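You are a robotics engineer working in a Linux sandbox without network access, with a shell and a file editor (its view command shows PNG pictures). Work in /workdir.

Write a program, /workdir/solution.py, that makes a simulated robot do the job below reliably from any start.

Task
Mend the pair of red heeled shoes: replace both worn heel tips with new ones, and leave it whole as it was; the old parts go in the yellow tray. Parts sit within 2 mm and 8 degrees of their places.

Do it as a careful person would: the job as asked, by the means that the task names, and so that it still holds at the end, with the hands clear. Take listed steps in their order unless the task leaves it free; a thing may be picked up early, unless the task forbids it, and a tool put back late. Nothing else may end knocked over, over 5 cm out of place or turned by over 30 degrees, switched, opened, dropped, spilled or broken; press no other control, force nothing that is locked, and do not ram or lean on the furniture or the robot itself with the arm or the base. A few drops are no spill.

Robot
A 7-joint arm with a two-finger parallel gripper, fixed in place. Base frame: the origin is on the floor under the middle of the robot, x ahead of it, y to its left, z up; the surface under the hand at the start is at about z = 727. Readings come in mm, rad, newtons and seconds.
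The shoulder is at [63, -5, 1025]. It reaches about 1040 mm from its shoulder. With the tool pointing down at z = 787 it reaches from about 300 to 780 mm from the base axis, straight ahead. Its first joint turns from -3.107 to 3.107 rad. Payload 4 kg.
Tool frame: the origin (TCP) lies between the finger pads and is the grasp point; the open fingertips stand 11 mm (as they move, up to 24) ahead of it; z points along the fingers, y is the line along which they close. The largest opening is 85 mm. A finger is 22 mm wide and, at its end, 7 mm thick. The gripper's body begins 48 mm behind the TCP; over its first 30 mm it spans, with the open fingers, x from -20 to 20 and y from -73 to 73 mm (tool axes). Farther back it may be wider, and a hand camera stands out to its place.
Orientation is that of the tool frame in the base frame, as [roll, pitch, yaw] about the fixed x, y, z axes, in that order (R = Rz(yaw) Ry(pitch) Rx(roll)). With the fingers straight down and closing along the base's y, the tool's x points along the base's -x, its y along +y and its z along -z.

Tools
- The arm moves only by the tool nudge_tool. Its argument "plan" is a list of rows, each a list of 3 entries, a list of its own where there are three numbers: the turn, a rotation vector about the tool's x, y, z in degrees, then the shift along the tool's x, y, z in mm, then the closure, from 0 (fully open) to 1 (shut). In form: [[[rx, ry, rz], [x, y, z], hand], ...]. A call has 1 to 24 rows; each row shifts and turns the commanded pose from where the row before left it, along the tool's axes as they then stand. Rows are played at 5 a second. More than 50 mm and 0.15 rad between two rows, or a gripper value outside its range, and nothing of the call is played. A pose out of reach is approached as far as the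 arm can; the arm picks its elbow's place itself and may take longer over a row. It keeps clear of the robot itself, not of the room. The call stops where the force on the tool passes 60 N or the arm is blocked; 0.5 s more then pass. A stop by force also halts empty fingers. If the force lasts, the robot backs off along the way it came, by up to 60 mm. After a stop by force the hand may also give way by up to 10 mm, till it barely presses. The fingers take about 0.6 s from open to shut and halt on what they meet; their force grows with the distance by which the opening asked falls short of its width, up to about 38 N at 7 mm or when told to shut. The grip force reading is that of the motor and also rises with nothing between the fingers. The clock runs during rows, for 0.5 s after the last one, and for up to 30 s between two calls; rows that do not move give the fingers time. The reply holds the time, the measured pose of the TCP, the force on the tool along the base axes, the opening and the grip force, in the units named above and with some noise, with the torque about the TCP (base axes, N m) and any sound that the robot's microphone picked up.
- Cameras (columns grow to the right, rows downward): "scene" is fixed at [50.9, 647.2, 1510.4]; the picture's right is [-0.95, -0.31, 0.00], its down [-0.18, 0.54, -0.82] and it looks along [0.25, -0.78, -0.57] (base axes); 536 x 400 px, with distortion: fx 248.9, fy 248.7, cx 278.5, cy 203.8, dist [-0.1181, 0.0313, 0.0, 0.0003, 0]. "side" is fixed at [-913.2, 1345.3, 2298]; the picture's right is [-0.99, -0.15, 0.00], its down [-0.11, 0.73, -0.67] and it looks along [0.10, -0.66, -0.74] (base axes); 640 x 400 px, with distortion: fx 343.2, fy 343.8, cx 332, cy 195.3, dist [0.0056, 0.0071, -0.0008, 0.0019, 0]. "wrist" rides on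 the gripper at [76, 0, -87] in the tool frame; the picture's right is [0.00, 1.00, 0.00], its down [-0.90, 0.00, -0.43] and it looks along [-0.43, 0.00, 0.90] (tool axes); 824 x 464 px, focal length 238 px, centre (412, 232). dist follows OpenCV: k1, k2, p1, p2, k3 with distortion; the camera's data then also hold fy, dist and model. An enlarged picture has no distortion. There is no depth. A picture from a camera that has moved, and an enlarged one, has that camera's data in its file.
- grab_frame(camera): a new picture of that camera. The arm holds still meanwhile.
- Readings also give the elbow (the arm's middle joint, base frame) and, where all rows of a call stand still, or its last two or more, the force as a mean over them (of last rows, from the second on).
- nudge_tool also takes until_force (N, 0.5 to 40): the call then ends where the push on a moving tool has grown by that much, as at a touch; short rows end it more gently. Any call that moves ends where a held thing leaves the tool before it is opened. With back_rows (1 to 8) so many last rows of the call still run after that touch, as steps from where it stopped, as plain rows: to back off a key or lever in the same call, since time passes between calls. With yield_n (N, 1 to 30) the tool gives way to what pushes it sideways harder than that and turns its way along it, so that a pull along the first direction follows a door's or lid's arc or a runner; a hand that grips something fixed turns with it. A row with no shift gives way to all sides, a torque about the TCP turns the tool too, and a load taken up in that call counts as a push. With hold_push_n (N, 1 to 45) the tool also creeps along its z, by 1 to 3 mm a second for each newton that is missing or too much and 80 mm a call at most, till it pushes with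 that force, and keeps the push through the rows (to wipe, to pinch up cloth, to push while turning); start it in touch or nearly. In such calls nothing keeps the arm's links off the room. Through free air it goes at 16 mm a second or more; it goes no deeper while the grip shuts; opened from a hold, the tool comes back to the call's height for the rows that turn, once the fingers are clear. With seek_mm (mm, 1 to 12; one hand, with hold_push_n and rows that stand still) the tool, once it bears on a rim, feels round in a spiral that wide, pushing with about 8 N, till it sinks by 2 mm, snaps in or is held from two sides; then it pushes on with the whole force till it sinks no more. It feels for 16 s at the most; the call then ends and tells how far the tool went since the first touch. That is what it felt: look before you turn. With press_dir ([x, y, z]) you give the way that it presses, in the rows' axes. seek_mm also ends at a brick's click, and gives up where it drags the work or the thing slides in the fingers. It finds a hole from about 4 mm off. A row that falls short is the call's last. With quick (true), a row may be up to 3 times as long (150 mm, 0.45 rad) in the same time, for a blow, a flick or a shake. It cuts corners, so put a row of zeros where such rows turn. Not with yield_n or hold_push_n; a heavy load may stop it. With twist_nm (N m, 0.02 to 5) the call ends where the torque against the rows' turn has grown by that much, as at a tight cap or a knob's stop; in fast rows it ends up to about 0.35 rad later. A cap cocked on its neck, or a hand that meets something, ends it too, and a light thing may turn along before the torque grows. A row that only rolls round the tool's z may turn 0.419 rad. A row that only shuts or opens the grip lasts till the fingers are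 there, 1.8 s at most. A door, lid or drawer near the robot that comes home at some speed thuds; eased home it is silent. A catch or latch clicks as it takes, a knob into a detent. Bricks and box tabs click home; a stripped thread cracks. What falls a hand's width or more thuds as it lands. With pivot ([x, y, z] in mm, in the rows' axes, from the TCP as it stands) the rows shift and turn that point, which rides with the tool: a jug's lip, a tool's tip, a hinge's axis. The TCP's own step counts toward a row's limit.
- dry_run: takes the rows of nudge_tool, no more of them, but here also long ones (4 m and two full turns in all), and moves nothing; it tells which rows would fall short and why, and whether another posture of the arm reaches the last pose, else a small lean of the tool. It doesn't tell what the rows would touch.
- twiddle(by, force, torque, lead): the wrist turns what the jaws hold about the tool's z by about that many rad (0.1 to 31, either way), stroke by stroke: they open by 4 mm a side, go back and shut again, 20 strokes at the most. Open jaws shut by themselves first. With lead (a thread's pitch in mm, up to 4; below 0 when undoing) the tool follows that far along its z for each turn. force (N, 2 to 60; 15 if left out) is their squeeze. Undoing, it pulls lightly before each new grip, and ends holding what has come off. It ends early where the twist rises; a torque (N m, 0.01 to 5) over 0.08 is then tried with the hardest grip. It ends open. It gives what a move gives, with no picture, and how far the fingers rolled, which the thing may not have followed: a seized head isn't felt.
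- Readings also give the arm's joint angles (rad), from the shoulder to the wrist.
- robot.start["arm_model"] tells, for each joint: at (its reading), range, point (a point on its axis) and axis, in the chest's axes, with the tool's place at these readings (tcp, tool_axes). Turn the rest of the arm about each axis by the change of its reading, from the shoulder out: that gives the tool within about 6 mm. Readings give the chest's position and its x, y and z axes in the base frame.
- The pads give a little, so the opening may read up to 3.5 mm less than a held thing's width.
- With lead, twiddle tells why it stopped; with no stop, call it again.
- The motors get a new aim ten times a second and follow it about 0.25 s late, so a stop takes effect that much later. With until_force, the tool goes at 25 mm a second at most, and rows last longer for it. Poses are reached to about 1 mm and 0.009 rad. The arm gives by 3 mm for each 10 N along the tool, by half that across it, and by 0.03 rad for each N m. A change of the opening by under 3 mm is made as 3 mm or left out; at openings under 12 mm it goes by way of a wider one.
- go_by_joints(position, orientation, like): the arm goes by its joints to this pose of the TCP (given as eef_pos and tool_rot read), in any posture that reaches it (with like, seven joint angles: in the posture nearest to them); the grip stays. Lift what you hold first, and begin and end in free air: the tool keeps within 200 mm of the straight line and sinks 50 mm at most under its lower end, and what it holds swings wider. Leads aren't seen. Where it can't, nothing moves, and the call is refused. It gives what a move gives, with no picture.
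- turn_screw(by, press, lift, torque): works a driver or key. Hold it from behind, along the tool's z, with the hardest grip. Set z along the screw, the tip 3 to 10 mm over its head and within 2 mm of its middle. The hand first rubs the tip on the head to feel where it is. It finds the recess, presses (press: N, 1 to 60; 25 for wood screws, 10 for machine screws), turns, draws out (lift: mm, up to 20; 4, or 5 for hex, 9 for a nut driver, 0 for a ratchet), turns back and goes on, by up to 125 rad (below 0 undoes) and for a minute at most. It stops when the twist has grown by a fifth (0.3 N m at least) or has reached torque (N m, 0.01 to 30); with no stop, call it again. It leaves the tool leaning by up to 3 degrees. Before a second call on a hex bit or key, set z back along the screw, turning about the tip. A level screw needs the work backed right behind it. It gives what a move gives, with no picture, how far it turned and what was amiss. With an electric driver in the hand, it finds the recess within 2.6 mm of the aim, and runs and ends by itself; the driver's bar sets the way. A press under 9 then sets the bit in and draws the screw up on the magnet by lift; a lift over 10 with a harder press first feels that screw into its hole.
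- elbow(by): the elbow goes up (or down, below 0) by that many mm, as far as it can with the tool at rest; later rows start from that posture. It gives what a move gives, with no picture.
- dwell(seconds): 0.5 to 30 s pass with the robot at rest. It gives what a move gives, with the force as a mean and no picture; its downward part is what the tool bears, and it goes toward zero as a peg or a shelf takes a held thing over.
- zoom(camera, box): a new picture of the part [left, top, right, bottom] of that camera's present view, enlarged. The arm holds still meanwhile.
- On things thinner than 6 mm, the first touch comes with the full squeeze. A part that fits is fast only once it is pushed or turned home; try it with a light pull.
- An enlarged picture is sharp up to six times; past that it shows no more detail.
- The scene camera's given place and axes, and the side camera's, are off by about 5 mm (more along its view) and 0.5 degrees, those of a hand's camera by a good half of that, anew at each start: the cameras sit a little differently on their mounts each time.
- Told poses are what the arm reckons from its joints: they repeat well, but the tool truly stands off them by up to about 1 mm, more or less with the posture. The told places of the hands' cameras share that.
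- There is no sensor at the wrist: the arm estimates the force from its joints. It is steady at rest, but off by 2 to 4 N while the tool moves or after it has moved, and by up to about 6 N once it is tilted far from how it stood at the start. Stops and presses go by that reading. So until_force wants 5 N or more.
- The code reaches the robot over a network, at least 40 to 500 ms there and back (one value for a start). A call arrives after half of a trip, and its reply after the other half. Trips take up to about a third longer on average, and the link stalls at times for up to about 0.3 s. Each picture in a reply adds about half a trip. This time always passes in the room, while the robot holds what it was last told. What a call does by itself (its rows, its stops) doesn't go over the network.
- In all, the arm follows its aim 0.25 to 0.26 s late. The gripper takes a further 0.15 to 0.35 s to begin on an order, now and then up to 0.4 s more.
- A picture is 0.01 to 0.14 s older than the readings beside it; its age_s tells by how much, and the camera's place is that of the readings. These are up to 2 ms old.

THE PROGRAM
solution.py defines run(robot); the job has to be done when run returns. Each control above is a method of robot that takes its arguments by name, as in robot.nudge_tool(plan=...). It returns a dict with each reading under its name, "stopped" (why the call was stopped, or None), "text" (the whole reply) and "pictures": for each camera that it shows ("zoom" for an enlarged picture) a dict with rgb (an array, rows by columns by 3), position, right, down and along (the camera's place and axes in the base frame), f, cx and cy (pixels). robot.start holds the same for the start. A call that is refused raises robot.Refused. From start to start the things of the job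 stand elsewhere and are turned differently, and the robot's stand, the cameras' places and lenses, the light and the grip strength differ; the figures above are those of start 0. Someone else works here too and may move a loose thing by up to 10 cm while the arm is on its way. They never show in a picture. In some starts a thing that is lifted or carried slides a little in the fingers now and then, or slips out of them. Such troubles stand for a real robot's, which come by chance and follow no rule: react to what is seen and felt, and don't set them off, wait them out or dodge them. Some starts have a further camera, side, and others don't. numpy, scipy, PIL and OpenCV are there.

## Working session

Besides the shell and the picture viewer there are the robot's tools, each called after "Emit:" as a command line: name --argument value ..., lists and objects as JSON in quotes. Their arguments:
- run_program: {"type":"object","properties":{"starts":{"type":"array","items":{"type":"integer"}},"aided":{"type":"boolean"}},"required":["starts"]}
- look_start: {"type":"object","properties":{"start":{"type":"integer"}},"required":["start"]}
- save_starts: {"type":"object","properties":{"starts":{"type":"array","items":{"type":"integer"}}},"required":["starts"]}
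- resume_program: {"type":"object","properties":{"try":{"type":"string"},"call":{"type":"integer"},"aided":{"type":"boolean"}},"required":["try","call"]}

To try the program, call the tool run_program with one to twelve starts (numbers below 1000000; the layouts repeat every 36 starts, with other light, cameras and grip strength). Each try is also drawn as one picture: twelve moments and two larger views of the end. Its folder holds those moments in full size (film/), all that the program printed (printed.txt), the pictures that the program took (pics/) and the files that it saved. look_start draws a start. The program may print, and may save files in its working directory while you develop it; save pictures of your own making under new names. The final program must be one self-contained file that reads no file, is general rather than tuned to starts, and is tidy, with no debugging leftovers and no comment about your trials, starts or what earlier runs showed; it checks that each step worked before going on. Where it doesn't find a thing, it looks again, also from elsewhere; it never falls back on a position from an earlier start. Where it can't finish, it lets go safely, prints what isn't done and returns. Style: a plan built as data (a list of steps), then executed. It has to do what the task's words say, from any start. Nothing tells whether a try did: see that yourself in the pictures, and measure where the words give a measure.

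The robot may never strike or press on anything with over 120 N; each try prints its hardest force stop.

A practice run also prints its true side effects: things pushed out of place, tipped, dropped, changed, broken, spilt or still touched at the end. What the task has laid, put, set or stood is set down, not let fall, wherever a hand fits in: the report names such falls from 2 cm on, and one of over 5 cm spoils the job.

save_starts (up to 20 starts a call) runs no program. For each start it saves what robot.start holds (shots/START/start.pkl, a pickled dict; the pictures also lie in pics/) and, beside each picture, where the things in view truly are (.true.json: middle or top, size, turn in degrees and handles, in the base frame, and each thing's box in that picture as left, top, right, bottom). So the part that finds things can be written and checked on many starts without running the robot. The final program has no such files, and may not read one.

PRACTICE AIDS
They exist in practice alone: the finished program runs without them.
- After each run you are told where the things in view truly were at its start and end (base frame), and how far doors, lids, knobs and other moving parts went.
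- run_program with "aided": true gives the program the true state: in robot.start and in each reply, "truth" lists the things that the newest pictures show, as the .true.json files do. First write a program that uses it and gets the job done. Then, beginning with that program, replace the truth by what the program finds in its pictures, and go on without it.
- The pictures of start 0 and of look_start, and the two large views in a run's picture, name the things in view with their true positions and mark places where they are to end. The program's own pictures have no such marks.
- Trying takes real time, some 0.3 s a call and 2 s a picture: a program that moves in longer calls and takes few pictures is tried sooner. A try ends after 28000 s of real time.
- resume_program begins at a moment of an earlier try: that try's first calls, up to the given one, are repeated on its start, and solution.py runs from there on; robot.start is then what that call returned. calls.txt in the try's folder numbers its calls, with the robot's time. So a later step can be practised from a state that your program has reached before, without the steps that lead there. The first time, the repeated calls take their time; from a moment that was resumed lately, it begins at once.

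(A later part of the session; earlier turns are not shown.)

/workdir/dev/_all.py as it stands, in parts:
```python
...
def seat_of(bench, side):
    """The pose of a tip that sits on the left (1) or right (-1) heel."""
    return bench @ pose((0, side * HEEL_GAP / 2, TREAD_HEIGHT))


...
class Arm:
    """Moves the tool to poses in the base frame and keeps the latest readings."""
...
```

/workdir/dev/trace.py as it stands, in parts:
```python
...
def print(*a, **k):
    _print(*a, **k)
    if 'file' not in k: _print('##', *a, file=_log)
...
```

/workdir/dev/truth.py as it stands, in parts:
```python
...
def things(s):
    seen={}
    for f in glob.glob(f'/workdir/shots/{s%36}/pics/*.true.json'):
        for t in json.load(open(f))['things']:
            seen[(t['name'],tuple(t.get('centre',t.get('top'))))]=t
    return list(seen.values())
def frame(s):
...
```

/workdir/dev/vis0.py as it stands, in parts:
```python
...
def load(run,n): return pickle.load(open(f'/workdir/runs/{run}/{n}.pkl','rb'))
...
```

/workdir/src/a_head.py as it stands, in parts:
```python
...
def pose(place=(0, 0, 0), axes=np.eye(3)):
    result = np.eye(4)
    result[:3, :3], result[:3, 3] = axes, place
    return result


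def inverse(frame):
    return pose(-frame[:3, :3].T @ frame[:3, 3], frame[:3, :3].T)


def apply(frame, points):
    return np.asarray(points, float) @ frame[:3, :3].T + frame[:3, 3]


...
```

```bash
cd /workdir && cat src/g_job.py; cat dev/trace.py dev/common.py
```

```text
# ---------------------------------------------------------------- the job

MODELS = {WORN: worn_tip_edges, NEW: new_tip_edges}
LOOKOUTS = [(70, 200), (-65, 0), (140, 170), (70, -200), (-40, 220), (-40, -220), (140, -170), (60, 0), (60, -360),
            (-40, 450), (140, 290)]
FREE_OPENING = 56.0


class Job:
    """The steps of the repair, and what is known so far about the things on the bench."""

    def __init__(self, robot):
        self.arm = Arm(robot)
        self.eye = Eye(robot, self.arm)
        self.sketches = {kind: Sketches(model) for kind, model in MODELS.items()}
        self.bench = self.tray = self.held = self.lost_at = self.pale = None
        self.seats, self.heels, self.clicked, self.loose = {}, {}, set(), []

    # -------- moving about

    def room(self, without=None, with_tips=True):
        others = [(tip.frame, TIP) for tip in self.loose if with_tips and tip is not without]
        others += [(self.seats[side], TIP) for side, state in self.heels.items() if state != BARE and side != without]
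        return Room(self.bench, others + ([] if self.tray is None else [(self.tray, TRAY)]))

    def planner(self, without=None):
        return Planner(self.arm, self.room(without))

    def check(self, arrived):
        """Raise a mishap if the held tip is gone or the arm did not get there."""
        if self.held and self.arm.width < 5:
            kind, self.held, self.lost_at = self.held.kind, None, self.arm.tool[:3, 3]
            raise Mishap(f"a {kind} tip slipped out of the fingers")
        if not arrived:
            raise Mishap(f"the arm did not get through ({self.arm.stopped or 'out of reach'})")

    def rise(self):
        if self.arm.tool[2, 3] < self.bench[2, 3] + TRAVEL_HEIGHT - 10:
            self.check(self.arm.through(self.planner().way_up(self.arm.tool)[1:]))

    def travel(self, goal):
        """Go over everything to a pose at travel height, turning well clear of the back wall."""
        self.rise()
        stops = [goal]
        if apart(self.arm.tool, goal)[1] > 0.3:
            for index, tool in enumerate((self.arm.tool, goal)):
                excess = apply(inverse(self.bench), tool[:3, 3])[0] - 60
                if excess > 5:
                    stops.insert(-index if index else 0, shifted(tool, -excess * self.bench[:3, 0]))
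        for stop in stops:
            self.check(self.arm.swing(stop))

    def approach(self, tool):
        """Go to the last stop before this pose."""
        way = self.planner().way_up(tool)[:2:-1]
        self.travel(way[0])
        self.check(self.arm.through(way[1:]))

    def look_from(self, x, y):
        """Bring the camera over this point of the bench, or as near as the arm gets."""
        place = apply(self.bench, (min(x, 150) - 76, y, TRAVEL_HEIGHT))
        self.travel(self.arm.nearest(pose(place, hand_axes(heading(self.bench)))))

    # -------- looking

    def find_shoes(self):
        """Look round for the two heels, then measure them from close by."""
        self.arm.open_to(FREE_OPENING)
        for bearing, height in itertools.product((0.15, 0.8, -0.6, 1.4, -1.2), (0,)):
            out = rot(bearing * Z) @ X
            place = self.arm.shoulder * (1, 1, 0) + 330 * out + (BENCH_HEIGHT + 370 + height) * Z
            self.check(self.arm.swing(pose(place, hand_axes(bearing, 0.4 * np.cross(out, Z)))))
            self.eye.calibrate()
            for guess in bench_guesses(self.eye.whole(), 3):
                seats = {side: seat_of(guess, side) for side in (LEFT, RIGHT)}
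                view = self.eye.close_up([seat[:3, 3] for seat in seats.values()], 32)
                seats = {side: find_upright(view, plate_edges, seat, 8, 0.16) for side, seat in seats.items()}
                if min(agreement(view, plate_edges, seat) for seat in seats.values()) > 0.5:
                    if self.measure_shoes(bench_under(seats)):
                        return
                    break
        raise Trouble("the shoes are not in sight")

    def measure_shoes(self, bench):
        views = {LEFT: [], RIGHT: []}
        seats = {side: seat_of(bench, side) for side in views}
        for y, height in ((0, 280), (60, TRAVEL_HEIGHT), (-60, TRAVEL_HEIGHT)):
            self.check(self.arm.swing(self.arm.nearest(pose(apply(bench, (-50, y, height)), hand_axes(heading(bench))))))
            for side, seat in seats.items():
                views[side].append(self.eye.close_up(seat[:3, 3], 30))
                seats[side] = find_upright(views[side][-1], plate_edges, seat, 4, 0.08)
                if agreement(views[side][-1], plate_edges, seats[side]) < 0.62:
                    return False
        self.seats = {side: fit(views[side], plate_edges, seat, UPRIGHT, (1.5, 1, 0.7)) for side, seat in seats.items()}
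        self.bench = bench_under(self.seats)
        self.seats = {side: seat_of(self.bench, side) for side in views}
        self.pale = min(face_tone(views[side][-1], seat) for side, seat in self.seats.items())
        self.heels = {side: self.read_heel(side, views[side][-1])[0] for side in views}
        return True

    def read_heel(self, side, view=None):
        """What is on a heel, and the pose of the tip that is there or belongs there."""
        seat = self.seats[side]
        view = view or self.eye.close_up(seat[:3, 3], 32)
        bare = find_upright(view, bare_heel_edges, seat, 3, 0, 1.5)
        if agreement(view, bare_heel_edges, bare, (MARK,)) > 0.55:
            return BARE, bare
        _, tip = scan(view, new_tip_edges, shifted(seat, 5 * Z), lattice((X, Y, Z), (1, 1, 6), 1.0))
        tip = fit([view], new_tip_edges, tip, (2, 2, 4, 0.03, 0.03, 0.1), (1.5, 1, 0.7, 0.5))
        if agreement(view, new_tip_edges, tip, (MARK,)) > 0.6:
            return NEW, tip
        return WORN, seat

    def inspect_heel(self, side):
        self.look_from(35, side * HEEL_GAP / 2)
        self.heels[side], tip = self.read_heel(side)
        return tip

    def locate_tray(self):
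        """Find the tray, look at it from straight above, and return that picture."""
        last = (20, -200) if self.tray is None else apply(inverse(self.bench), self.tray[:3, 3])[:2]
        for spot in [last] + sorted(LOOKOUTS, key=lambda other: np.linalg.norm(np.subtract(other, last))):
            for _ in range(3):
                self.look_from(*spot)
                view = self.eye.whole()
                found = find_tray(view, Room(self.bench))
                if found is None:
                    break
                spot, before = apply(inverse(self.bench), found[0][:3, 3])[:2], spot
                if found[1] > 0.7 and np.linalg.norm(spot - before) < 30:
                    self.tray = found[0]
                    return view
        raise Trouble("the yellow tray is not in sight")

    def in_tray(self, tip):
        return self.tray is not None and (np.abs(apply(inverse(self.tray), tip.frame[:3, 3])[:2]) < TRAY_HALF).all()

    def examine(self, kind, point):
        """Take a close picture of this point; returns the tip of this kind that lies there, or None."""
        view = self.eye.close_up(point, 42)
        frame = find_tip(view, self.room(with_tips=False), self.sketches[kind], point)
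        lowest = apply(frame, TIP_HULL)[:, 2].min() - self.bench[2, 3]
        if agreement(view, MODELS[kind], frame) < 0.66 or not -8 < lowest < 32:
            return None
        if (face_tone(view, frame) > self.pale - 0.45) != (kind == WORN):
            return None
        self.loose = [tip for tip in self.loose if apart(tip.frame, frame)[0] > 16] + [Tip(kind, frame)]
        return self.loose[-1]

    def tips_in_view(self, kind, least, wanted=lambda point: True, view=None):
        """Examine the likely spots of one picture in turn, and yield the tips that are found."""
        seen = []
        for score, point in tip_spots(view or self.eye.whole(), Room(self.bench), kind):
            if score > least and wanted(point) and all(np.linalg.norm(point - other) > 22 for other in seen):
                tip = self.examine(kind, point)
                if tip:
                    seen.append(tip.frame[:3, 3])
                    yield tip

    def search(self, kind):
        """Go over the bench for a tip of this kind that is still to be dealt with, first quickly, then with care."""
        known = [tip.frame[:3, 3] for tip in self.loose if tip.kind == kind and (kind == NEW or not self.in_tray(tip))]
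        hints = [apply(inverse(self.bench), point)[:2] for point in known + [self.lost_at] if point is not None]
        self.loose = [tip for tip in self.loose if tip.kind != kind]
        for least in (0.3, 0.17):
            for spot in hints + LOOKOUTS:
                self.look_from(*spot)
                middle = apply(self.bench, (*spot, 0))
                for tip in self.tips_in_view(kind, least, lambda point: np.linalg.norm(point - middle) < 260):
                    if kind == NEW or not self.in_tray(tip):
                        tip = self.look_closely(tip)
                        if tip:
                            return tip
        raise Trouble(f"no loose {kind} tip is in sight")

    def look_closely(self, tip):
        """Measure a loose tip, and any next to it, from where nothing hides it."""
        place = tip.frame[:3, 3]
        self.look_from(*self.planner().lookout(tip.frame))
        self.loose.remove(tip)
        found = list(self.tips_in_view(tip.kind, 0.3, lambda point: 25 < np.linalg.norm(point - place) < 110))
        return self.examine(tip.kind, place) or next(iter(found), None)

    def measure_held(self):
        """Look how the tip sits in the fingers now."""
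        view = self.eye.close_up(apply(self.arm.tool @ inverse(self.held.grasp), Sketches.MIDDLE), 30)
        tool = self.eye.tool_of(view)
        frame, quality = find_held(view, MODELS[self.held.kind], tool, tool @ inverse(self.held.grasp))
        if quality < 0.5:
            return False
        self.held.grasp, self.held.width = inverse(frame) @ tool, self.arm.width
        return True

    # -------- handling

    def close_on(self, kind, frame, grasp, width):
        """Move in from the last stop and grip."""
        tool = frame @ grasp
        way = self.planner().way_up(tool)
        self.check(self.arm.through(way[3:1:-1]))
        self.arm.line(tool, 5, until_force=9)
        if apart(self.arm.tool, tool)[0] > 2.5:
            raise Mishap("the fingers met something on the way in")
        self.arm.grip()
        if self.arm.width < 5:
            self.arm.open_to(width + 7)
            raise Mishap("the fingers closed on nothing")
        self.held = Hold(kind, inverse(frame) @ self.arm.tool, self.arm.width)

    def pick_up(self, tip, choose):
        """Grip and lift a loose tip; choose gives the opening and the grasp for its pose."""
        for _ in range(3):
            opening, grasp, width = choose(self.planner(tip), tip.frame)
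            planned = tip.frame
            self.arm.set_opening(opening)
            if apart(self.arm.tool, planned @ grasp)[0] > 45 or apart(self.arm.tool, planned @ grasp)[1] > 0.15:
                self.approach(planned @ grasp)
            self.loose.remove(tip)
            tip = self.examine(tip.kind, apply(planned, Sketches.MIDDLE))
            if tip is None:
                self.lost_at = planned[:3, 3]
                raise Mishap("the tip is no longer where it lay")
            gap, turn = apart(tip.frame, planned)
            if gap < 4 and turn < 0.15 and self.room(tip).clearance([tip.frame @ grasp], opening) > -0.7:
                break
        else:
            raise Mishap("the tip's pose stays uncertain")
        self.arm.open_to(opening)
        self.close_on(tip.kind, tip.frame, grasp, width)
        self.loose.remove(tip)
        self.lost_at = None
        self.check(self.arm.through(self.planner().way_up(self.arm.tool)[1:4], 8))
        self.measure_held()

    def set_down(self, tool, opening):
        """From the last stop, lower the held tip to this pose, let go and leave."""
        way = self.planner().way_up(tool)
        self.check(self.arm.through(way[3:1:-1]))
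        self.arm.line(shifted(tool, -Z), 5, until_force=8)
        self.check(True)
        if apart(self.arm.tool, tool)[0] > 7:
            raise Mishap("the tip met something on the way down")
        self.loose.append(Tip(self.held.kind, self.arm.tool @ inverse(self.held.grasp)))
        self.held = None
        self.arm.open_to(opening)
        self.rise()

    def lay_aside(self):
        """Lay the held tip on an open part of the bench, tread up if that can be done."""
        self.rise()
        self.measure_held()
        _, opening, tool = self.planner().place_on_bench(self.held.grasp, self.held.width, self.arm.tool[:3, 3])
        if tool is None:
            raise Trouble("there is no room to lay the tip down")
        self.approach(tool)
        self.set_down(tool, opening)

    def pull_off(self, side):
        """Grip the worn tip on a heel and pull it straight up."""
        seat = self.seats[side]
        _, opening, hold = self.planner(side).grasp_to_seat(seat, seat)
        if hold is None:
            raise Trouble("the heel is out of reach")
        self.arm.set_opening(opening)
        self.approach(seat @ hold[0])
        self.close_on(WORN, seat, *hold)
        self.heels[side] = BARE
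        pulled = self.arm.line(shifted(self.arm.aim, 45 * Z), 3)
        if self.arm.width < 5 or not pulled:
            self.held = None
            self.arm.open_to(FREE_OPENING)
            self.lost_at = seat[:3, 3]
            self.inspect_heel(side)
            raise Mishap("the worn tip did not come off in the fingers")

    def put_in_tray(self):
        self.locate_tray()
        self.measure_held()
        taken = [tip.frame for tip in self.loose if self.in_tray(tip)]
        _, opening, tool = self.planner().place_in_tray(self.tray, self.held.grasp, self.held.width, taken)
        if tool is None:
            raise Trouble("the tray is out of reach")
        self.approach(tool)
        if not tray_is_there(self.eye.whole(), self.tray):
            raise Mishap("the tray has been moved")
        self.set_down(tool, opening)

    def count_in_tray(self):
        view = self.locate_tray()
        self.loose = [tip for tip in self.loose if tip.kind != WORN]
        inside = self.tips_in_view(WORN, 0.15, lambda point: self.in_tray(Tip(WORN, pose(point))), view)
        return len(list(itertools.islice(inside, list(self.heels.values()).count(WORN) * -1 + 2)))

    def take_new_tip(self, side):
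        """Get a new tip into the fingers so that it can go on this heel."""
        seat = self.seats[side]

        def choose(planner, frame):
            _, opening, hold = planner.grasp_to_seat(frame, seat)
            if hold is None:
                _, opening, hold = planner.grasp_to_move(frame, True)
            if hold is None:
                raise Trouble("the fingers have no room round the new tip")
            return (opening, *hold)

        for _ in range(5):
            if self.held and self.held.kind == NEW and self.planner().can_seat(seat, self.held.grasp, self.held.width):
                return
            if self.held:
                self.lay_aside()
            self.pick_up(self.search(NEW), choose)
        raise Mishap("the new tip does not sit right in the fingers")

    def push_down(self, side, most):
        """Push on in small steps till it clicks or the force has grown to most, then ease off."""
        rest = self.arm.force[2]
        self.arm.sounds.clear()
        for _ in range(16):
            force = self.arm.force[2] - rest
            if self.arm.sounds or force > most or self.arm.stopped:
                break
            self.arm.line(shifted(self.arm.aim, -np.clip(0.3 * (most - force), 1.5, 4) * Z), 1.5, touching=True)
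        self.note_click(side)
        self.arm.line(shifted(self.arm.aim, (self.arm.tool[2, 3] - self.arm.aim[2, 3]) * Z), 4, touching=True)

    def insert(self, side):
        """Put the held tip's pins into the heel's holes, push it home and let go."""
        over = self.seats[side] @ self.held.grasp
        back = unit(over[:3, 0] * (1, 1, 0))
        self.travel(self.planner().way_up(shifted(over, -35 * back))[-1])
        state, seat = self.read_heel(side)
        if state != BARE:
            self.heels[side] = state
            raise Mishap("the heel is not bare")
        if not self.measure_held() or not self.planner().can_seat(seat, self.held.grasp, self.held.width):
            self.lay_aside()
            raise Mishap("the new tip has shifted in the fingers")
        home = seat @ self.held.grasp
        self.check(self.arm.through([shifted(home, 40 * Z), shifted(home, 15 * Z)], 10))
        self.arm.sounds.clear()
        self.arm.seek(-Z, 40, 4)
        self.check(True)
        self.note_click(side)
        if side not in self.clicked and self.arm.tool[2, 3] - home[2, 3] > 9.5:
            self.arm.line(shifted(self.arm.tool, 15 * Z), 5)
            raise Mishap("the pins missed the holes")
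        self.held, self.heels[side] = None, NEW
        self.arm.open_to(2 * RADIUS + 12)
        self.rise()

    def note_click(self, side):
        if any("snap" in sound or "click" in sound for sound in self.arm.sounds):
            self.clicked.add(side)

    def press_home(self, side):
        """Press on the tread with shut fingers."""
        tool = pose(self.seats[side][:3, 3] + finger_reach(0) * Z, hand_axes(heading(self.bench) + np.pi / 2))
        self.arm.grip()
        self.approach(tool)
        self.arm.line(shifted(tool, -2 * Z), 4, until_force=7)
        self.arm.stopped = None
        self.push_down(side, 44)
        self.rise()

    # -------- steps

    def remove_worn_tip(self, side):
        if self.heels[side] == WORN and not self.held:
            self.pull_off(side)
        while self.held or self.count_in_tray() < 2 - list(self.heels.values()).count(WORN):
            if not self.held:
                self.pick_up(self.search(WORN), self.any_grasp)
            self.put_in_tray()

    @staticmethod
    def any_grasp(planner, frame):
        _, opening, hold = planner.grasp_to_move(frame, False)
        if hold is None:
            raise Trouble("the fingers have no room round the tip")
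        return (opening, *hold)

    def fit_new_tip(self, side):
        if self.heels[side] == WORN:
            raise Trouble("the worn tip is still on the heel")
        if self.heels[side] == BARE:
            self.take_new_tip(side)
            self.insert(side)
        if self.heels[side] == NEW and side not in self.clicked:
            self.press_home(side)
        tip = self.inspect_heel(side)
        if self.heels[side] != NEW or apart(tip, self.seats[side])[0] > 2.5:
            self.clicked.discard(side)
            self.lost_at = tip[:3, 3]
            raise Mishap("the new tip does not sit on the heel")

    def clear_hands(self):
        if self.held:
            self.lay_aside()
        if self.bench is not None:
            self.arm.set_opening(FREE_OPENING)
            self.travel(self.arm.nearest(pose(apply(self.bench, (-70, 0, 280)), hand_axes(heading(self.bench)))))


PLAN = [
    ("find the shoes", Job.find_shoes, ()),
    ("move the left worn tip to the tray", Job.remove_worn_tip, (LEFT,)),
    ("move the right worn tip to the tray", Job.remove_worn_tip, (RIGHT,)),
    ("fit a new tip on the left heel", Job.fit_new_tip, (LEFT,)),
    ("fit a new tip on the right heel", Job.fit_new_tip, (RIGHT,)),
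    ("take the hand clear", Job.clear_hands, ()),
]
ATTEMPTS = 8


def attempt(job, step, arguments):
    """Do a step, trying again after mishaps; returns why it is not done, or None."""
    for _ in range(ATTEMPTS):
        try:
            return step(job, *arguments)
        except (Mishap, job.arm.robot.Refused) as mishap:
            reason = str(mishap)
            print(f"Trying again: {reason}.")
        except Trouble as trouble:
            return str(trouble)
    return reason


def run(robot):
    job = Job(robot)
    undone = []
    for name, step, arguments in PLAN:
        reason = attempt(job, step, arguments)
        if reason:
            undone.append(f"Not done: {name} ({reason}).")
        if job.bench is None:
            break
    print("\n".join(undone) or "Both heels have new tips, and the worn ones are in the yellow tray.")


# ======================= dev tracing (not part of the final program)
import time as _time
np.set_printoptions(precision=1, suppress=True, linewidth=200)
_log = open('log.txt', 'w'); _print = print
def print(*a, **k):
    _print(*a, **k)
    if 'file' not in k: _print('##', *a, file=_log)
_depth = [0]; _job = [None]; _clock = [0.0]; _calls = [0]; _kept = {}
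def _f(v):
    if isinstance(v, np.ndarray) and v.shape == (4, 4):
        b = _job[0].bench
        T = v if b is None else inverse(b) @ v
        return f'<{T[:3,3]} {Rotation.from_matrix(T[:3,:3]).as_euler("xyz", degrees=True).round()}>'
    if isinstance(v, np.ndarray) and v.shape == (3,):
        b = _job[0].bench
        return str(v if b is None else apply(inverse(b), v))
    if isinstance(v, Tip): return f'Tip({v.kind},{_f(v.frame)})'
    if isinstance(v, (tuple, list)): return '(' + ', '.join(_f(x) for x in v) + ')'
    if isinstance(v, (float, np.floating)): return f'{v:.2f}'
    if isinstance(v, View): return 'view'
    if callable(v): return 'fn'
    return str(v)
def _say(*a): print(f'{_calls[0]:3d} {_clock[0]:6.1f}', '  ' * _depth[0] + ' '.join(str(x) for x in a), file=_log, flush=True)
def _trace(cls, name, enter=True):
    f = getattr(cls, name)
    def g(self, *a, **k):
        if cls is Job: _job[0] = self
        if enter: _say(name, *[_f(x) for x in a])
        _depth[0] += 1
        try: r = f(self, *a, **k)
        finally: _depth[0] -= 1
        if not enter: _say(name, *[_f(x) for x in a], '->', _f(r))
        elif r is not None: _say(name, '->', _f(r))
        if name in ('measure_held', 'close_on') and self.held:
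            T = inverse(self.held.grasp); _say('  held', T[:3, 3].round(2), np.degrees(rotvec(DOWN @ T[:3, :3])), 'w', self.arm.width)
        if name == 'find_shoes':
            _say('bench', self.bench[:3, 3], round(np.degrees(heading(self.bench)), 1), _f(list(self.seats.values())), self.heels, 'pale', self.pale, 'mount', self.eye.mount[:3, 3])
        if name == 'locate_tray': _say('  tray', _f(self.tray))
        return r
    setattr(cls, name, g)
for _n in ('find_shoes', 'remove_worn_tip', 'fit_new_tip', 'clear_hands', 'pull_off', 'put_in_tray', 'search', 'pick_up', 'lay_aside',
           'insert', 'press_home', 'push_down', 'close_on', 'set_down', 'look_closely', 'check_all', 'drag'):
    if hasattr(Job, _n): _trace(Job, _n)
for _n in ('examine', 'read_heel', 'measure_held', 'locate_tray', 'count_in_tray', 'measure_shoes'):
    if hasattr(Job, _n): _trace(Job, _n, False)
def _ptrace(name):
    f = getattr(Planner, name)
    def g(self, *a, **k):
        t0 = _time.process_time(); r = f(self, *a, **k)
        s = r[2]
        if isinstance(s, tuple): s = f'{s[0][:3,3]} lean {np.degrees(np.arccos(np.clip(-s[0][2,2],-1,1))):.0f} yaw {np.degrees(yaw_and_lean(s[0])[0]):.0f} w {s[1]:.0f}'
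        _say(name, _f(r[0]), _f(r[1]), _f(s), f'{_time.process_time()-t0:.1f}s'); return r
    setattr(Planner, name, g)
for _n in ('grasp_to_seat', 'grasp_to_move', 'place_on_bench', 'place_in_tray'): _ptrace(_n)
_note = Arm.note; _hot = [0]
def _note2(self, reply):
    _note(self, reply); self.text = reply['text']; _clock[0] = reply['time']
    if reply is not self.robot.start: _calls[0] += 1
    heard = [l for l in reply['text'].splitlines() if l.startswith('heard')]
    if _job[0] and (self.stopped or heard or np.abs(self.force).max() > 7):
        _say('  !', self.stopped and self.stopped[:90], heard, 'F', self.force, 'w', self.width, _f(self.tool), 'aim z', _f(self.aim[2, 3] - self.tool[2, 3]))
Arm.note = _note2
for _n in ('whole', 'close_up'):
    def _mk(f):
        def g(self, *a):
            v = f(self, *a); _calls[0] += 1; v.call = _calls[0]
            _kept[_calls[0]] = (v.frame, v.f, v.centre, cv2.imencode('.png', v.rgb)[1], self.arm.tool, self.arm.width, a); return v
        return g
    setattr(Eye, _n, _mk(getattr(Eye, _n)))
_ft = find_tip
def find_tip(view, room, sketches, near):
    r = _ft(view, room, sketches, near); _say('  find_tip', _f(r), 'agree', _f(agreement(view, sketches.model, r)), 'tone', _f(face_tone(view, r))); return r
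_fh = find_held
def find_held(view, model, tool, guess):
    r = _fh(view, model, tool, guess); _say('  find_held moved', _f(apart(r[0], guess)), 'agree', _f(r[1])); return r
_seek = Arm.seek
def _seek2(self, *a):
    _seek(self, *a); _say('SEEK', [l for l in self.text.splitlines() if l.startswith(('the tool went', 'stopped', 'heard', 'mean'))], _f(self.tool), 'F', self.force)
Arm.seek = _seek2
_run = run
def run(robot):
    import pickle
    try: _run(robot)
    finally:
        j = _job[0]; pickle.dump(dict(views=_kept, bench=j.bench, seats=j.seats, tray=j.tray), open('data.pkl', 'wb'))
PLAN = [(n, getattr(Job, s.__name__), a) for n, s, a in PLAN]
import pickle, glob, sys, os, time, json
from PIL import Image
src=''.join(open(f).read() for f in sorted(glob.glob('/workdir/src/[a-z]_*.py')))
open('/workdir/dev/_all.py','w').write(src)
exec(compile(src,'/workdir/dev/_all.py','exec'))
np.set_printoptions(precision=2, suppress=True, linewidth=200)
def load(run,n): return pickle.load(open(f'/workdir/runs/{run}/{n}.pkl','rb'))
def pic(r):
    p=r['pictures']; return p.get('zoom') or p.get('wrist')
CAM=pose([75.98,-.87,-86.15],rot(rotvec(np.array([[0,1,0],[-.9026,0,-.4304],[-.4304,0,.9026]]).T)))
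def draw(view,model,frame,im=None,col=None):
    im=view.rgb.copy() if im is None else im
    rows=model(apply(inverse(frame),view.eye))
    for u,r in zip(view.project(apply(frame,rows[:,:3])),rows):
        if np.abs(u).max()<5000: cv2.circle(im,(int(u[0]*16),int(u[1]*16)),16,col or [(255,0,0),(0,255,255),(255,255,0),(0,255,0)][int(r[7])],-1,cv2.LINE_AA,4)
    return im
def show(ims,nc,name='a',k=1):
    h=max(i.shape[0] for i in ims); w=max(i.shape[1] for i in ims)
    M=np.zeros((h*((len(ims)+nc-1)//nc),w*nc,3),np.uint8)
    for i,im in enumerate(ims): M[(i//nc)*h:(i//nc)*h+im.shape[0],(i%nc)*w:(i%nc)*w+im.shape[1]]=im
    if k!=1: M=cv2.resize(M,None,fx=k,fy=k,interpolation=cv2.INTER_AREA)
    Image.fromarray(M).save(f'/workdir/v/{name}.png')
def fmt(T): return f'{T[:3,3]} rpy {Rotation.from_matrix(T[:3,:3]).as_euler("xyz",degrees=True)}'
def unpack(e):
    F,f,c,png=e; v=View(dict(position=F[:3,3],right=F[:3,0],down=F[:3,1],along=F[:3,2],f=f,cx=c[0]+.5,cy=c[1]+.5,rgb=cv2.imdecode(png,1))); return v
def data(run):
    D=pickle.load(open(f'/workdir/runs/{run}/data.pkl','rb'))
    return {k:(unpack(e) if isinstance(e,tuple) else e) for k,e in D.items()}
def wire(view,F,boxes,im=None,col=(0,255,0)):
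    im=(255*(view.rgb/255.)**.7).astype('u1') if im is None else im
    for b in boxes:
        C=np.array(list(itertools.product(b[0:2],b[2:4],b[4:6])),float)
        for i in range(8):
            for k in (1,2,4):
                if not i&k:
                    P=apply(F,np.linspace(C[i],C[i|k],30)); P=P[(P-view.eye)@view.frame[:3,2]>20]
                    if len(P)>1: cv2.polylines(im,[(view.project(P)*16).astype('i4')],False,col,1,cv2.LINE_AA,4)
    return im
def rundata(run):
    D=pickle.load(open(f'/workdir/runs/{run}/data.pkl','rb')); V={}
    for k,e in D['views'].items():
        v=unpack(e[:4]); v.tool,v.width,v.args=e[4:]; V[k]=v
    D['views']=V; return D
def bright(im,g=.6): return (255*(im/255.)**g).astype('u1')
```

```bash
cd /workdir && ls runs | tail -40; ls dev; ls shots | wc -l; cat dev/truth.py; cat dev/t7.py; cat dev/exp2.py; nproc
```

```text
003_start0
004_start0
005_start0
006_start0
006_start10
006_start17
006_start30
007_start0
007_start2
008_start0
008_start3
009_start0
009_start2
010_start0
010_start2
011_start1
011_start10
011_start11
011_start12
011_start13
011_start3
011_start4
011_start5
011_start6
011_start7
011_start8
011_start9
012_start11
013_start11
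014_start5
015_start11
_all.py
arm.py
base.py
collect1.py
common.py
exp2.py
mont.py
mount0.npy
sol_v1.py
t1.py
t2.py
t3.py
t4.py
t5.py
t6.py
t7.py
t8.py
t9.py
trace.py
truth.py
vis0.py
36
import pickle,json,glob,numpy as np
def things(s):
    seen={}
    for f in glob.glob(f'/workdir/shots/{s%36}/pics/*.true.json'):
        for t in json.load(open(f))['things']:
            seen[(t['name'],tuple(t.get('centre',t.get('top'))))]=t
    return list(seen.values())
def frame(s):
    T=things(s); w=[t for t in T if t['name']=='worn heel tip']
    a,b=np.array(w[0]['centre']),np.array(w[1]['centre']); yaw=np.radians(w[0]['yaw'])
    ey=np.array([-np.sin(yaw),np.cos(yaw),0]); d=(a-b)/np.linalg.norm(a-b)
    if d@ey<0: d=-d
    ey=d; ex=np.array([ey[1],-ey[0],0])
    o=(a+b)/2; o[2]-=139.7
    return o,np.array([ex,ey,[0,0,1]]).T
from common import *
from truth import things, frame
class Fake: pass
for s in range(36):
    r=Fake(); r.start=pickle.load(open(f'../shots/{s}/start.pkl','rb')); arm=Arm(r); o,R=frame(s); B=pose(o,R)
    tips=[t for t in things(s) if t['name']=='black heel tip']; tray=B@pose((23,-200,0))
    def mk(t,sg):
        A=rot(Z*np.radians(t['yaw']))@rot(X*sg*np.radians(t['tilt'])); T=pose(np.array(t['centre'])+A@Z*10.15,A)
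        return shifted(T,Z*(o[2]-apply(T,TIP_HULL)[:,2].min()))
    for i,t in enumerate(tips):
        for sg in ((1,-1) if t['tilt']>20 else (1,)):
            T=mk(t,sg); room=Room(B,[(tray,TRAY),(mk(tips[1-i],1),TIP)]); P=Planner(arm,room)
            if room.distance(apply(T,TIP_PLATE[TIP_PLATE[:,2]>-5]),1)==0: continue
            t0=time.time(); c,op,g=P.grasp_to_seat(T,seat_of(B,1))
            tag=f"{s} {apply(inverse(B),T[:3,3]).round()} yaw {np.degrees(heading(inverse(B)@T)):.0f} tilt {sg*t['tilt']}"
            if g is not None:
                if c>3.5: print(tag,f'seat cost {c:.1f} open {op} pitch {np.degrees(np.arccos(-g[0][2,2])):.0f} clr {room.clearance([T@g[0]],op):.1f}')
            else:
                c,op,g=P.grasp_to_move(T,True)
                if g is None: print(tag,'NONE'); continue
                arm.tool=T@g[0]; pl=P.place_on_bench(*g,T[:3,3])
                print(tag,f'ROUGH cost {c:.1f} open {op:.0f} w {g[1]:.0f} lean {np.degrees(np.arccos(-(T@g[0])[2,2])):.0f} clr {room.clearance([T@g[0]],op):.1f} t {time.time()-t0:.1f}', pl[2] is not None and (apply(inverse(B),pl[2][:3,3]).round(),round(pl[0],1)))
    g=pose((3,0,16),DOWN); arm.tool=seat_of(B,1)@g; c,op,tool=Planner(arm,Room(B,[(tray,TRAY)])).place_in_tray(tray,g,34,[])
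    if c>2: print(s,'tray',c)
def _exp(self):
    tip = self.search(NEW)
    for t in self.loose:
        if t.frame[2, 2] > tip.frame[2, 2]: tip = t
    T = tip.frame; arm = self.arm
    up = pose(T[:3, 3], rot(heading(T) * Z))
    G = [up @ pose((0, 0, 15.9), hand_axes(q * np.pi / 2)) for q in range(4)]
    G.sort(key=lambda g: abs(arm.twist(g)))
    arm.set_opening(56)
    def shot(n):
        v = self.eye.close_up(apply(T, Sketches.MIDDLE), 32); a = arm.tool
        r = arm.robot.dwell(seconds=0.5); arm.note(r)
        _say('shot', n, _calls[0] - 1, 'settle', (inverse(a) @ arm.tool)[:3, 3].round(2), np.degrees(rotvec(a[:3, :3].T @ arm.tool[:3, :3])).round(2), 'cam', str((inverse(arm.tool) @ v.frame)[:3, 3].round(2).tolist()), arm.width)
    for g in G[:3][::-1]:
        self.travel(shifted(g, 180 * Z)); shot('far')
        for h in (100, 40):
            arm.line(shifted(g, h * Z)); shot(h)
    arm.line(shifted(g, 18 * Z)); shot(18)
    arm.line(g, 5); shot(0)
    arm.open_to(40); shot('w40')
    arm.open_to(32); shot('w32')
    arm.grip(); shot('grip')
    arm.line(shifted(g, 10 * Z)); T = shifted(T, 10 * Z); shot('lift')
    arm.line(shifted(g, 100 * Z)); T = shifted(T, 90 * Z); shot('lift')
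    arm.line(shifted(g, 1 * Z)); arm.open_to(50); self.rise()
PLAN = [PLAN[0], ('exp', _exp, ())]
2
```

View /workdir/start0/pics/000_scene.png

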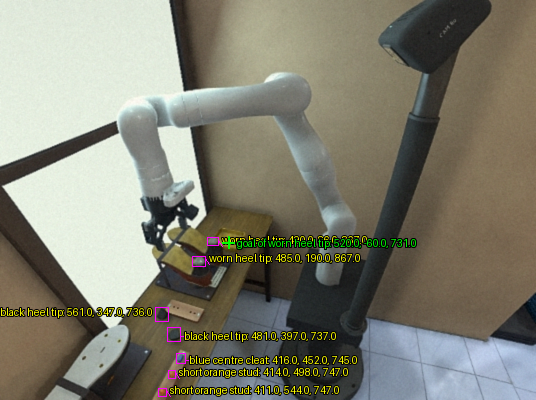

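```bash
cd /workdir && python - <<'E'
import pickle,numpy as np
np.set_printoptions(precision=3,suppress=True,linewidth=200)
s=pickle.load(open('shots/0/start.pkl','rb'))
for k,v in s.items():
    if k not in('pictures',): print(k, v)
E
```

```text
stopped None
text time: 0.0
eef_pos: [463.1, 284.4, 1074.9]
tool_rot: [3.141, 0.0, 3.141]
contact_force: [0.0, 0.0, 0.0]
torque: [0.0, 0.0, 0.0]
grip_width: 85.2
gripper_force: 0.0
joint angles: [0.496, 0.452, -0.199, 1.19, 0.086, 1.506, 2.463]
elbow: [223.0, 82.1, 1403.9]
chest position: [0.0, 0.0, 1024.7]
chest axes: [[1.0, 0.0001, 0.0], [-0.0001, 1.0, 0.0], [0.0, 0.0, 1.0]]
time 0.0
eef_pos [463.1, 284.4, 1074.9]
tool_rot [3.141, 0.0, 3.141]
contact_force [0.0, 0.0, 0.0]
torque [0.0, 0.0, 0.0]
grip_width 85.2
gripper_force 0.0
joint angles [0.496, 0.452, -0.199, 1.19, 0.086, 1.506, 2.463]
elbow [223.0, 82.1, 1403.9]
chest position [0.0, 0.0, 1024.7]
chest axes [[1.0, 0.0001, 0.0], [-0.0001, 1.0, 0.0], [0.0, 0.0, 1.0]]
arm_model {'at': [0.4955, 0.45152, -0.19809, 1.19084, 0.08639, 1.50692, 2.46249], 'range': [[-3.05433, 3.05433], [-2.19911, 2.19911], [-3.05433, 3.05433], [0.03491, 2.53073], [-3.05433, 3.05433], [-2.04204, 2.04204], [-3.05433, 3.05433]], 'point': [[60.0, 0.0, -128.4], [62.6, -4.7, 0.0], [146.4, 33.3, 189.3], [223.2, 81.9, 379.1], [381.0, 217.6, 366.4], [463.1, 284.2, 359.7], [463.0, 284.3, 192.2]], 'axis': [[0.0, 0.0, 1.0], [-0.4754, 0.8798, 0.0], [-0.3839, -0.2075, -0.8998], [-0.6219, 0.7783, 0.0859], [-0.7762, -0.6273, 0.0636], [-0.6285, 0.7778, -0.0002], [-0.0003, 0.0, 1.0]], 'slides': [False, False, False, False, False, False, False], 'tcp': [463.1, 284.3, 50.2], 'tool_axes': [[-1.0, -0.0006, -0.0003], [-0.0006, 1.0, 0.0], [0.0003, 0.0, -1.0]]}
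```

```bash
cd /workdir/dev && python - <<'E'
from common import *
from truth import things, frame
class Fake: pass
for s in range(36):
    r=Fake(); r.start=pickle.load(open(f'../shots/{s}/start.pkl','rb')); arm=Arm(r); o,R=frame(s); B=pose(o,R)
    d=[np.linalg.norm((seat_of(B,k)[:3,3]-arm.shoulder)[:2]).round() for k in (1,-1)]
    sh=apply(inverse(B),arm.shoulder)
    tips=[(apply(inverse(B),t['centre'])[:2].round().tolist(),t['tilt']) for t in things(s) if t['name']=='black heel tip']
    print(s,d,'shoulder in bench',sh.round(),np.round(r.start['joint angles'],2),tips)
E
cd ..; grep -n "pull\|!" runs/015_start11/log.txt | head -40; grep -n "pull\|!" runs/013_start11/log.txt | head -40
```

```text
0 [np.float64(466.0), np.float64(439.0)] shoulder in bench [-434. -117.  297.] [ 0.5   0.45 -0.2   1.19  0.09  1.51  2.46] [([6.0, 259.0], 0), ([83.0, 205.0], 35)]
1 [np.float64(542.0), np.float64(550.0)] shoulder in bench [-542.   44.  302.] [ 0.17  0.22  0.56  1.38 -0.12  1.58 -2.76] [([26.0, 138.0], 37), ([-62.0, 97.0], 35)]
2 [np.float64(510.0), np.float64(576.0)] shoulder in bench [-422.  340.  298.] [-0.14  0.53 -0.8   1.15  0.37  1.6   2.56] [([-77.0, 84.0], 0), ([128.0, 141.0], 0)]
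3 [np.float64(501.0), np.float64(506.0)] shoulder in bench [-501.   22.  287.] [ 0.01  0.27 -0.59  1.4   0.15  1.52  2.55] [([-17.0, 261.0], 0), ([-72.0, 34.0], 0)]
4 [np.float64(485.0), np.float64(485.0)] shoulder in bench [-482.    0.  288.] [ 0.92  0.06 -0.01  1.42  0.    1.66  2.22] [([-35.0, 256.0], 0), ([128.0, 249.0], 0)]
5 [np.float64(493.0), np.float64(470.0)] shoulder in bench [-466. -109.  302.] [-0.35  0.46  0.46  1.19 -0.2   1.54 -2.37] [([-84.0, 128.0], 0), ([-64.0, 63.0], 0)]
6 [np.float64(544.0), np.float64(621.0)] shoulder in bench [-392.  429.  300.] [-0.28  0.13  0.4   1.42 -0.05  1.6  -2.46] [([-84.0, 1.0], 0), ([110.0, 148.0], 0)]
7 [np.float64(521.0), np.float64(514.0)] shoulder in bench [-514.  -37.  286.] [-0.18  0.53 -0.82  1.2   0.38  1.56  2.58] [([10.0, 231.0], 0), ([92.0, 286.0], 0)]
8 [np.float64(507.0), np.float64(516.0)] shoulder in bench [-507.   44.  302.] [-0.29  0.36 -0.96  1.49  0.29  1.44  2.47] [([34.0, 119.0], 38), ([20.0, 272.0], 0)]
9 [np.float64(471.0), np.float64(461.0)] shoulder in bench [-461.  -47.  303.] [ 2.06 -0.42  1.28  1.59  0.4   1.67  2.37] [([-78.0, 80.0], 0), ([65.0, 259.0], 0)]
10 [np.float64(521.0), np.float64(498.0)] shoulder in bench [-494. -113.  296.] [-0.57  0.39 -1.13  1.41  0.35  1.56  2.61] [([-61.0, -17.0], 35), ([31.0, 120.0], 6)]
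11 [np.float64(624.0), np.float64(609.0)] shoulder in bench [-608.  -86.  289.] [ 1.01  0.35  0.08  1.36 -0.03  1.43  2.22] [([-63.0, 183.0], 35), ([-60.0, -31.0], 0)]
12 [np.float64(556.0), np.float64(549.0)] shoulder in bench [-549.  -33.  285.] [-0.54  0.25  0.41  1.4  -0.1   1.51 -2.2 ] [([-60.0, -9.0], 35), ([-78.0, 78.0], 0)]
13 [np.float64(452.0), np.float64(459.0)] shoulder in bench [-451.   32.  289.] [ 0.04  0.35  0.48  1.37 -0.16  1.46 -2.71] [([132.0, 161.0], 0), ([49.0, 286.0], 0)]
14 [np.float64(576.0), np.float64(560.0)] shoulder in bench [-558.  -92.  290.] [-0.12  0.47  0.62  1.26 -0.27  1.49 -2.43] [([0.0, 244.0], 0), ([-70.0, -69.0], 0)]
15 [np.float64(536.0), np.float64(517.0)] shoulder in bench [-515.  -95.  300.] [ 0.21  0.24 -0.39  1.37  0.09  1.54  2.55] [([-84.0, 48.0], 0), ([38.0, 209.0], 13)]
16 [np.float64(491.0), np.float64(484.0)] shoulder in bench [-483.  -34.  292.] [ 0.02  0.24  0.64  1.46 -0.14  1.49 -2.52] [([134.0, 167.0], 0), ([25.0, 249.0], 0)]
17 [np.float64(556.0), np.float64(636.0)] shoulder in bench [-376.  461.  288.] [ 0.49  0.45 -0.2   1.12  0.09  1.58  2.46] [([-51.0, 88.0], 35), ([176.0, 151.0], 0)]
18 [np.float64(584.0), np.float64(582.0)] shoulder in bench [-581.  -10.  301.] [-0.69  0.24  0.09  1.44 -0.02  1.46 -2.37] [([-73.0, 193.0], 0), ([-73.0, -40.0], 0)]
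19 [np.float64(508.0), np.float64(498.0)] shoulder in bench [-498.  -46.  300.] [-0.82  0.55 -1.37  1.54  0.53  1.5   2.58] [([30.0, 274.0], 0), ([-43.0, 248.0], 0)]
20 [np.float64(548.0), np.float64(542.0)] shoulder in bench [-542.  -31.  290.] [ 0.82  0.23 -0.01  1.53  0.    1.38  2.32] [([-48.0, 123.0], 0), ([-73.0, -46.0], 0)]
21 [np.float64(573.0), np.float64(575.0)] shoulder in bench [-572.   12.  300.] [-0.68  0.42 -1.22  1.36  0.4   1.63  2.64] [([48.0, 259.0], 0), ([22.0, 128.0], 38)]
22 [np.float64(495.0), np.float64(554.0)] shoulder in bench [-431.  296.  299.] [-0.11  0.28 -0.7   1.36  0.18  1.57  2.57] [([178.0, 140.0], 0), ([-56.0, 48.0], 35)]
23 [np.float64(406.0), np.float64(414.0)] shoulder in bench [-405.   30.  285.] [ 1.46  0.13 -0.    1.6   0.    1.42  1.68] [([50.0, 119.0], 35), ([14.0, 208.0], 13)]
24 [np.float64(547.0), np.float64(515.0)] shoulder in bench [-503. -163.  290.] [-0.76  0.44 -1.4   1.54  0.44  1.53  2.5 ] [([-42.0, 246.0], 0), ([30.0, 297.0], 0)]
25 [np.float64(526.0), np.float64(528.0)] shoulder in bench [-524.    9.  284.] [-0.25  0.23  0.37  1.23 -0.08  1.7  -2.55] [([-64.0, -65.0], 0), ([-58.0, 97.0], 37)]
26 [np.float64(443.0), np.float64(504.0)] shoulder in bench [-380.  280.  293.] [ 1.09  0.28  0.01  1.38 -0.    1.49  2.06] [([125.0, 125.0], 0), ([114.0, 229.0], 0)]
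27 [np.float64(457.0), np.float64(441.0)] shoulder in bench [-441.  -68.  288.] [-0.38  0.2   0.34  1.27 -0.07  1.68 -2.44] [([102.0, 186.0], 37), ([-65.0, -86.0], 0)]
28 [np.float64(530.0), np.float64(601.0)] shoulder in bench [-414.  383.  302.] [ 0.93  0.26  0.03  1.37 -0.01  1.52  2.24] [([-69.0, 121.0], 0), ([145.0, 135.0], 0)]
29 [np.float64(536.0), np.float64(535.0)] shoulder in bench [-533.   -4.  296.] [ 0.18  0.22  0.57  1.44 -0.12  1.51 -2.75] [([134.0, 284.0], 0), ([68.0, 247.0], 0)]
30 [np.float64(506.0), np.float64(578.0)] shoulder in bench [-394.  371.  293.] [-0.68  0.42 -1.16  1.48  0.38  1.5   2.66] [([138.0, 126.0], 35), ([-69.0, -61.0], 0)]
31 [np.float64(495.0), np.float64(487.0)] shoulder in bench [-486.  -40.  287.] [ 0.71  0.43  0.01  1.14 -0.    1.57  2.44] [([-8.0, 129.0], 37), ([124.0, 188.0], 0)]
32 [np.float64(509.0), np.float64(516.0)] shoulder in bench [-509.   37.  290.] [ 1.2   0.09 -0.    1.45  0.    1.6   1.94] [([144.0, 261.0], 0), ([-60.0, -65.0], 35)]
33 [np.float64(561.0), np.float64(546.0)] shoulder in bench [-546.  -78.  300.] [ 0.93  0.32  0.01  1.42 -0.    1.4   2.22] [([80.0, 254.0], 0), ([-92.0, 180.0], 0)]
34 [np.float64(575.0), np.float64(564.0)] shoulder in bench [-564.  -60.  302.] [ 0.53  0.46 -0.19  1.22  0.08  1.47  2.44] [([26.0, 287.0], 0), ([-70.0, 83.0], 0)]
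35 [np.float64(613.0), np.float64(589.0)] shoulder in bench [-583. -137.  301.] [ 0.57  0.24 -0.18  1.4   0.04  1.5   2.4 ] [([-59.0, -61.0], 36), ([60.0, 220.0], 0)]grep: runs/015_start11/log.txt: No such file or directory
grep: runs/013_start11/log.txt: No such file or directory
```

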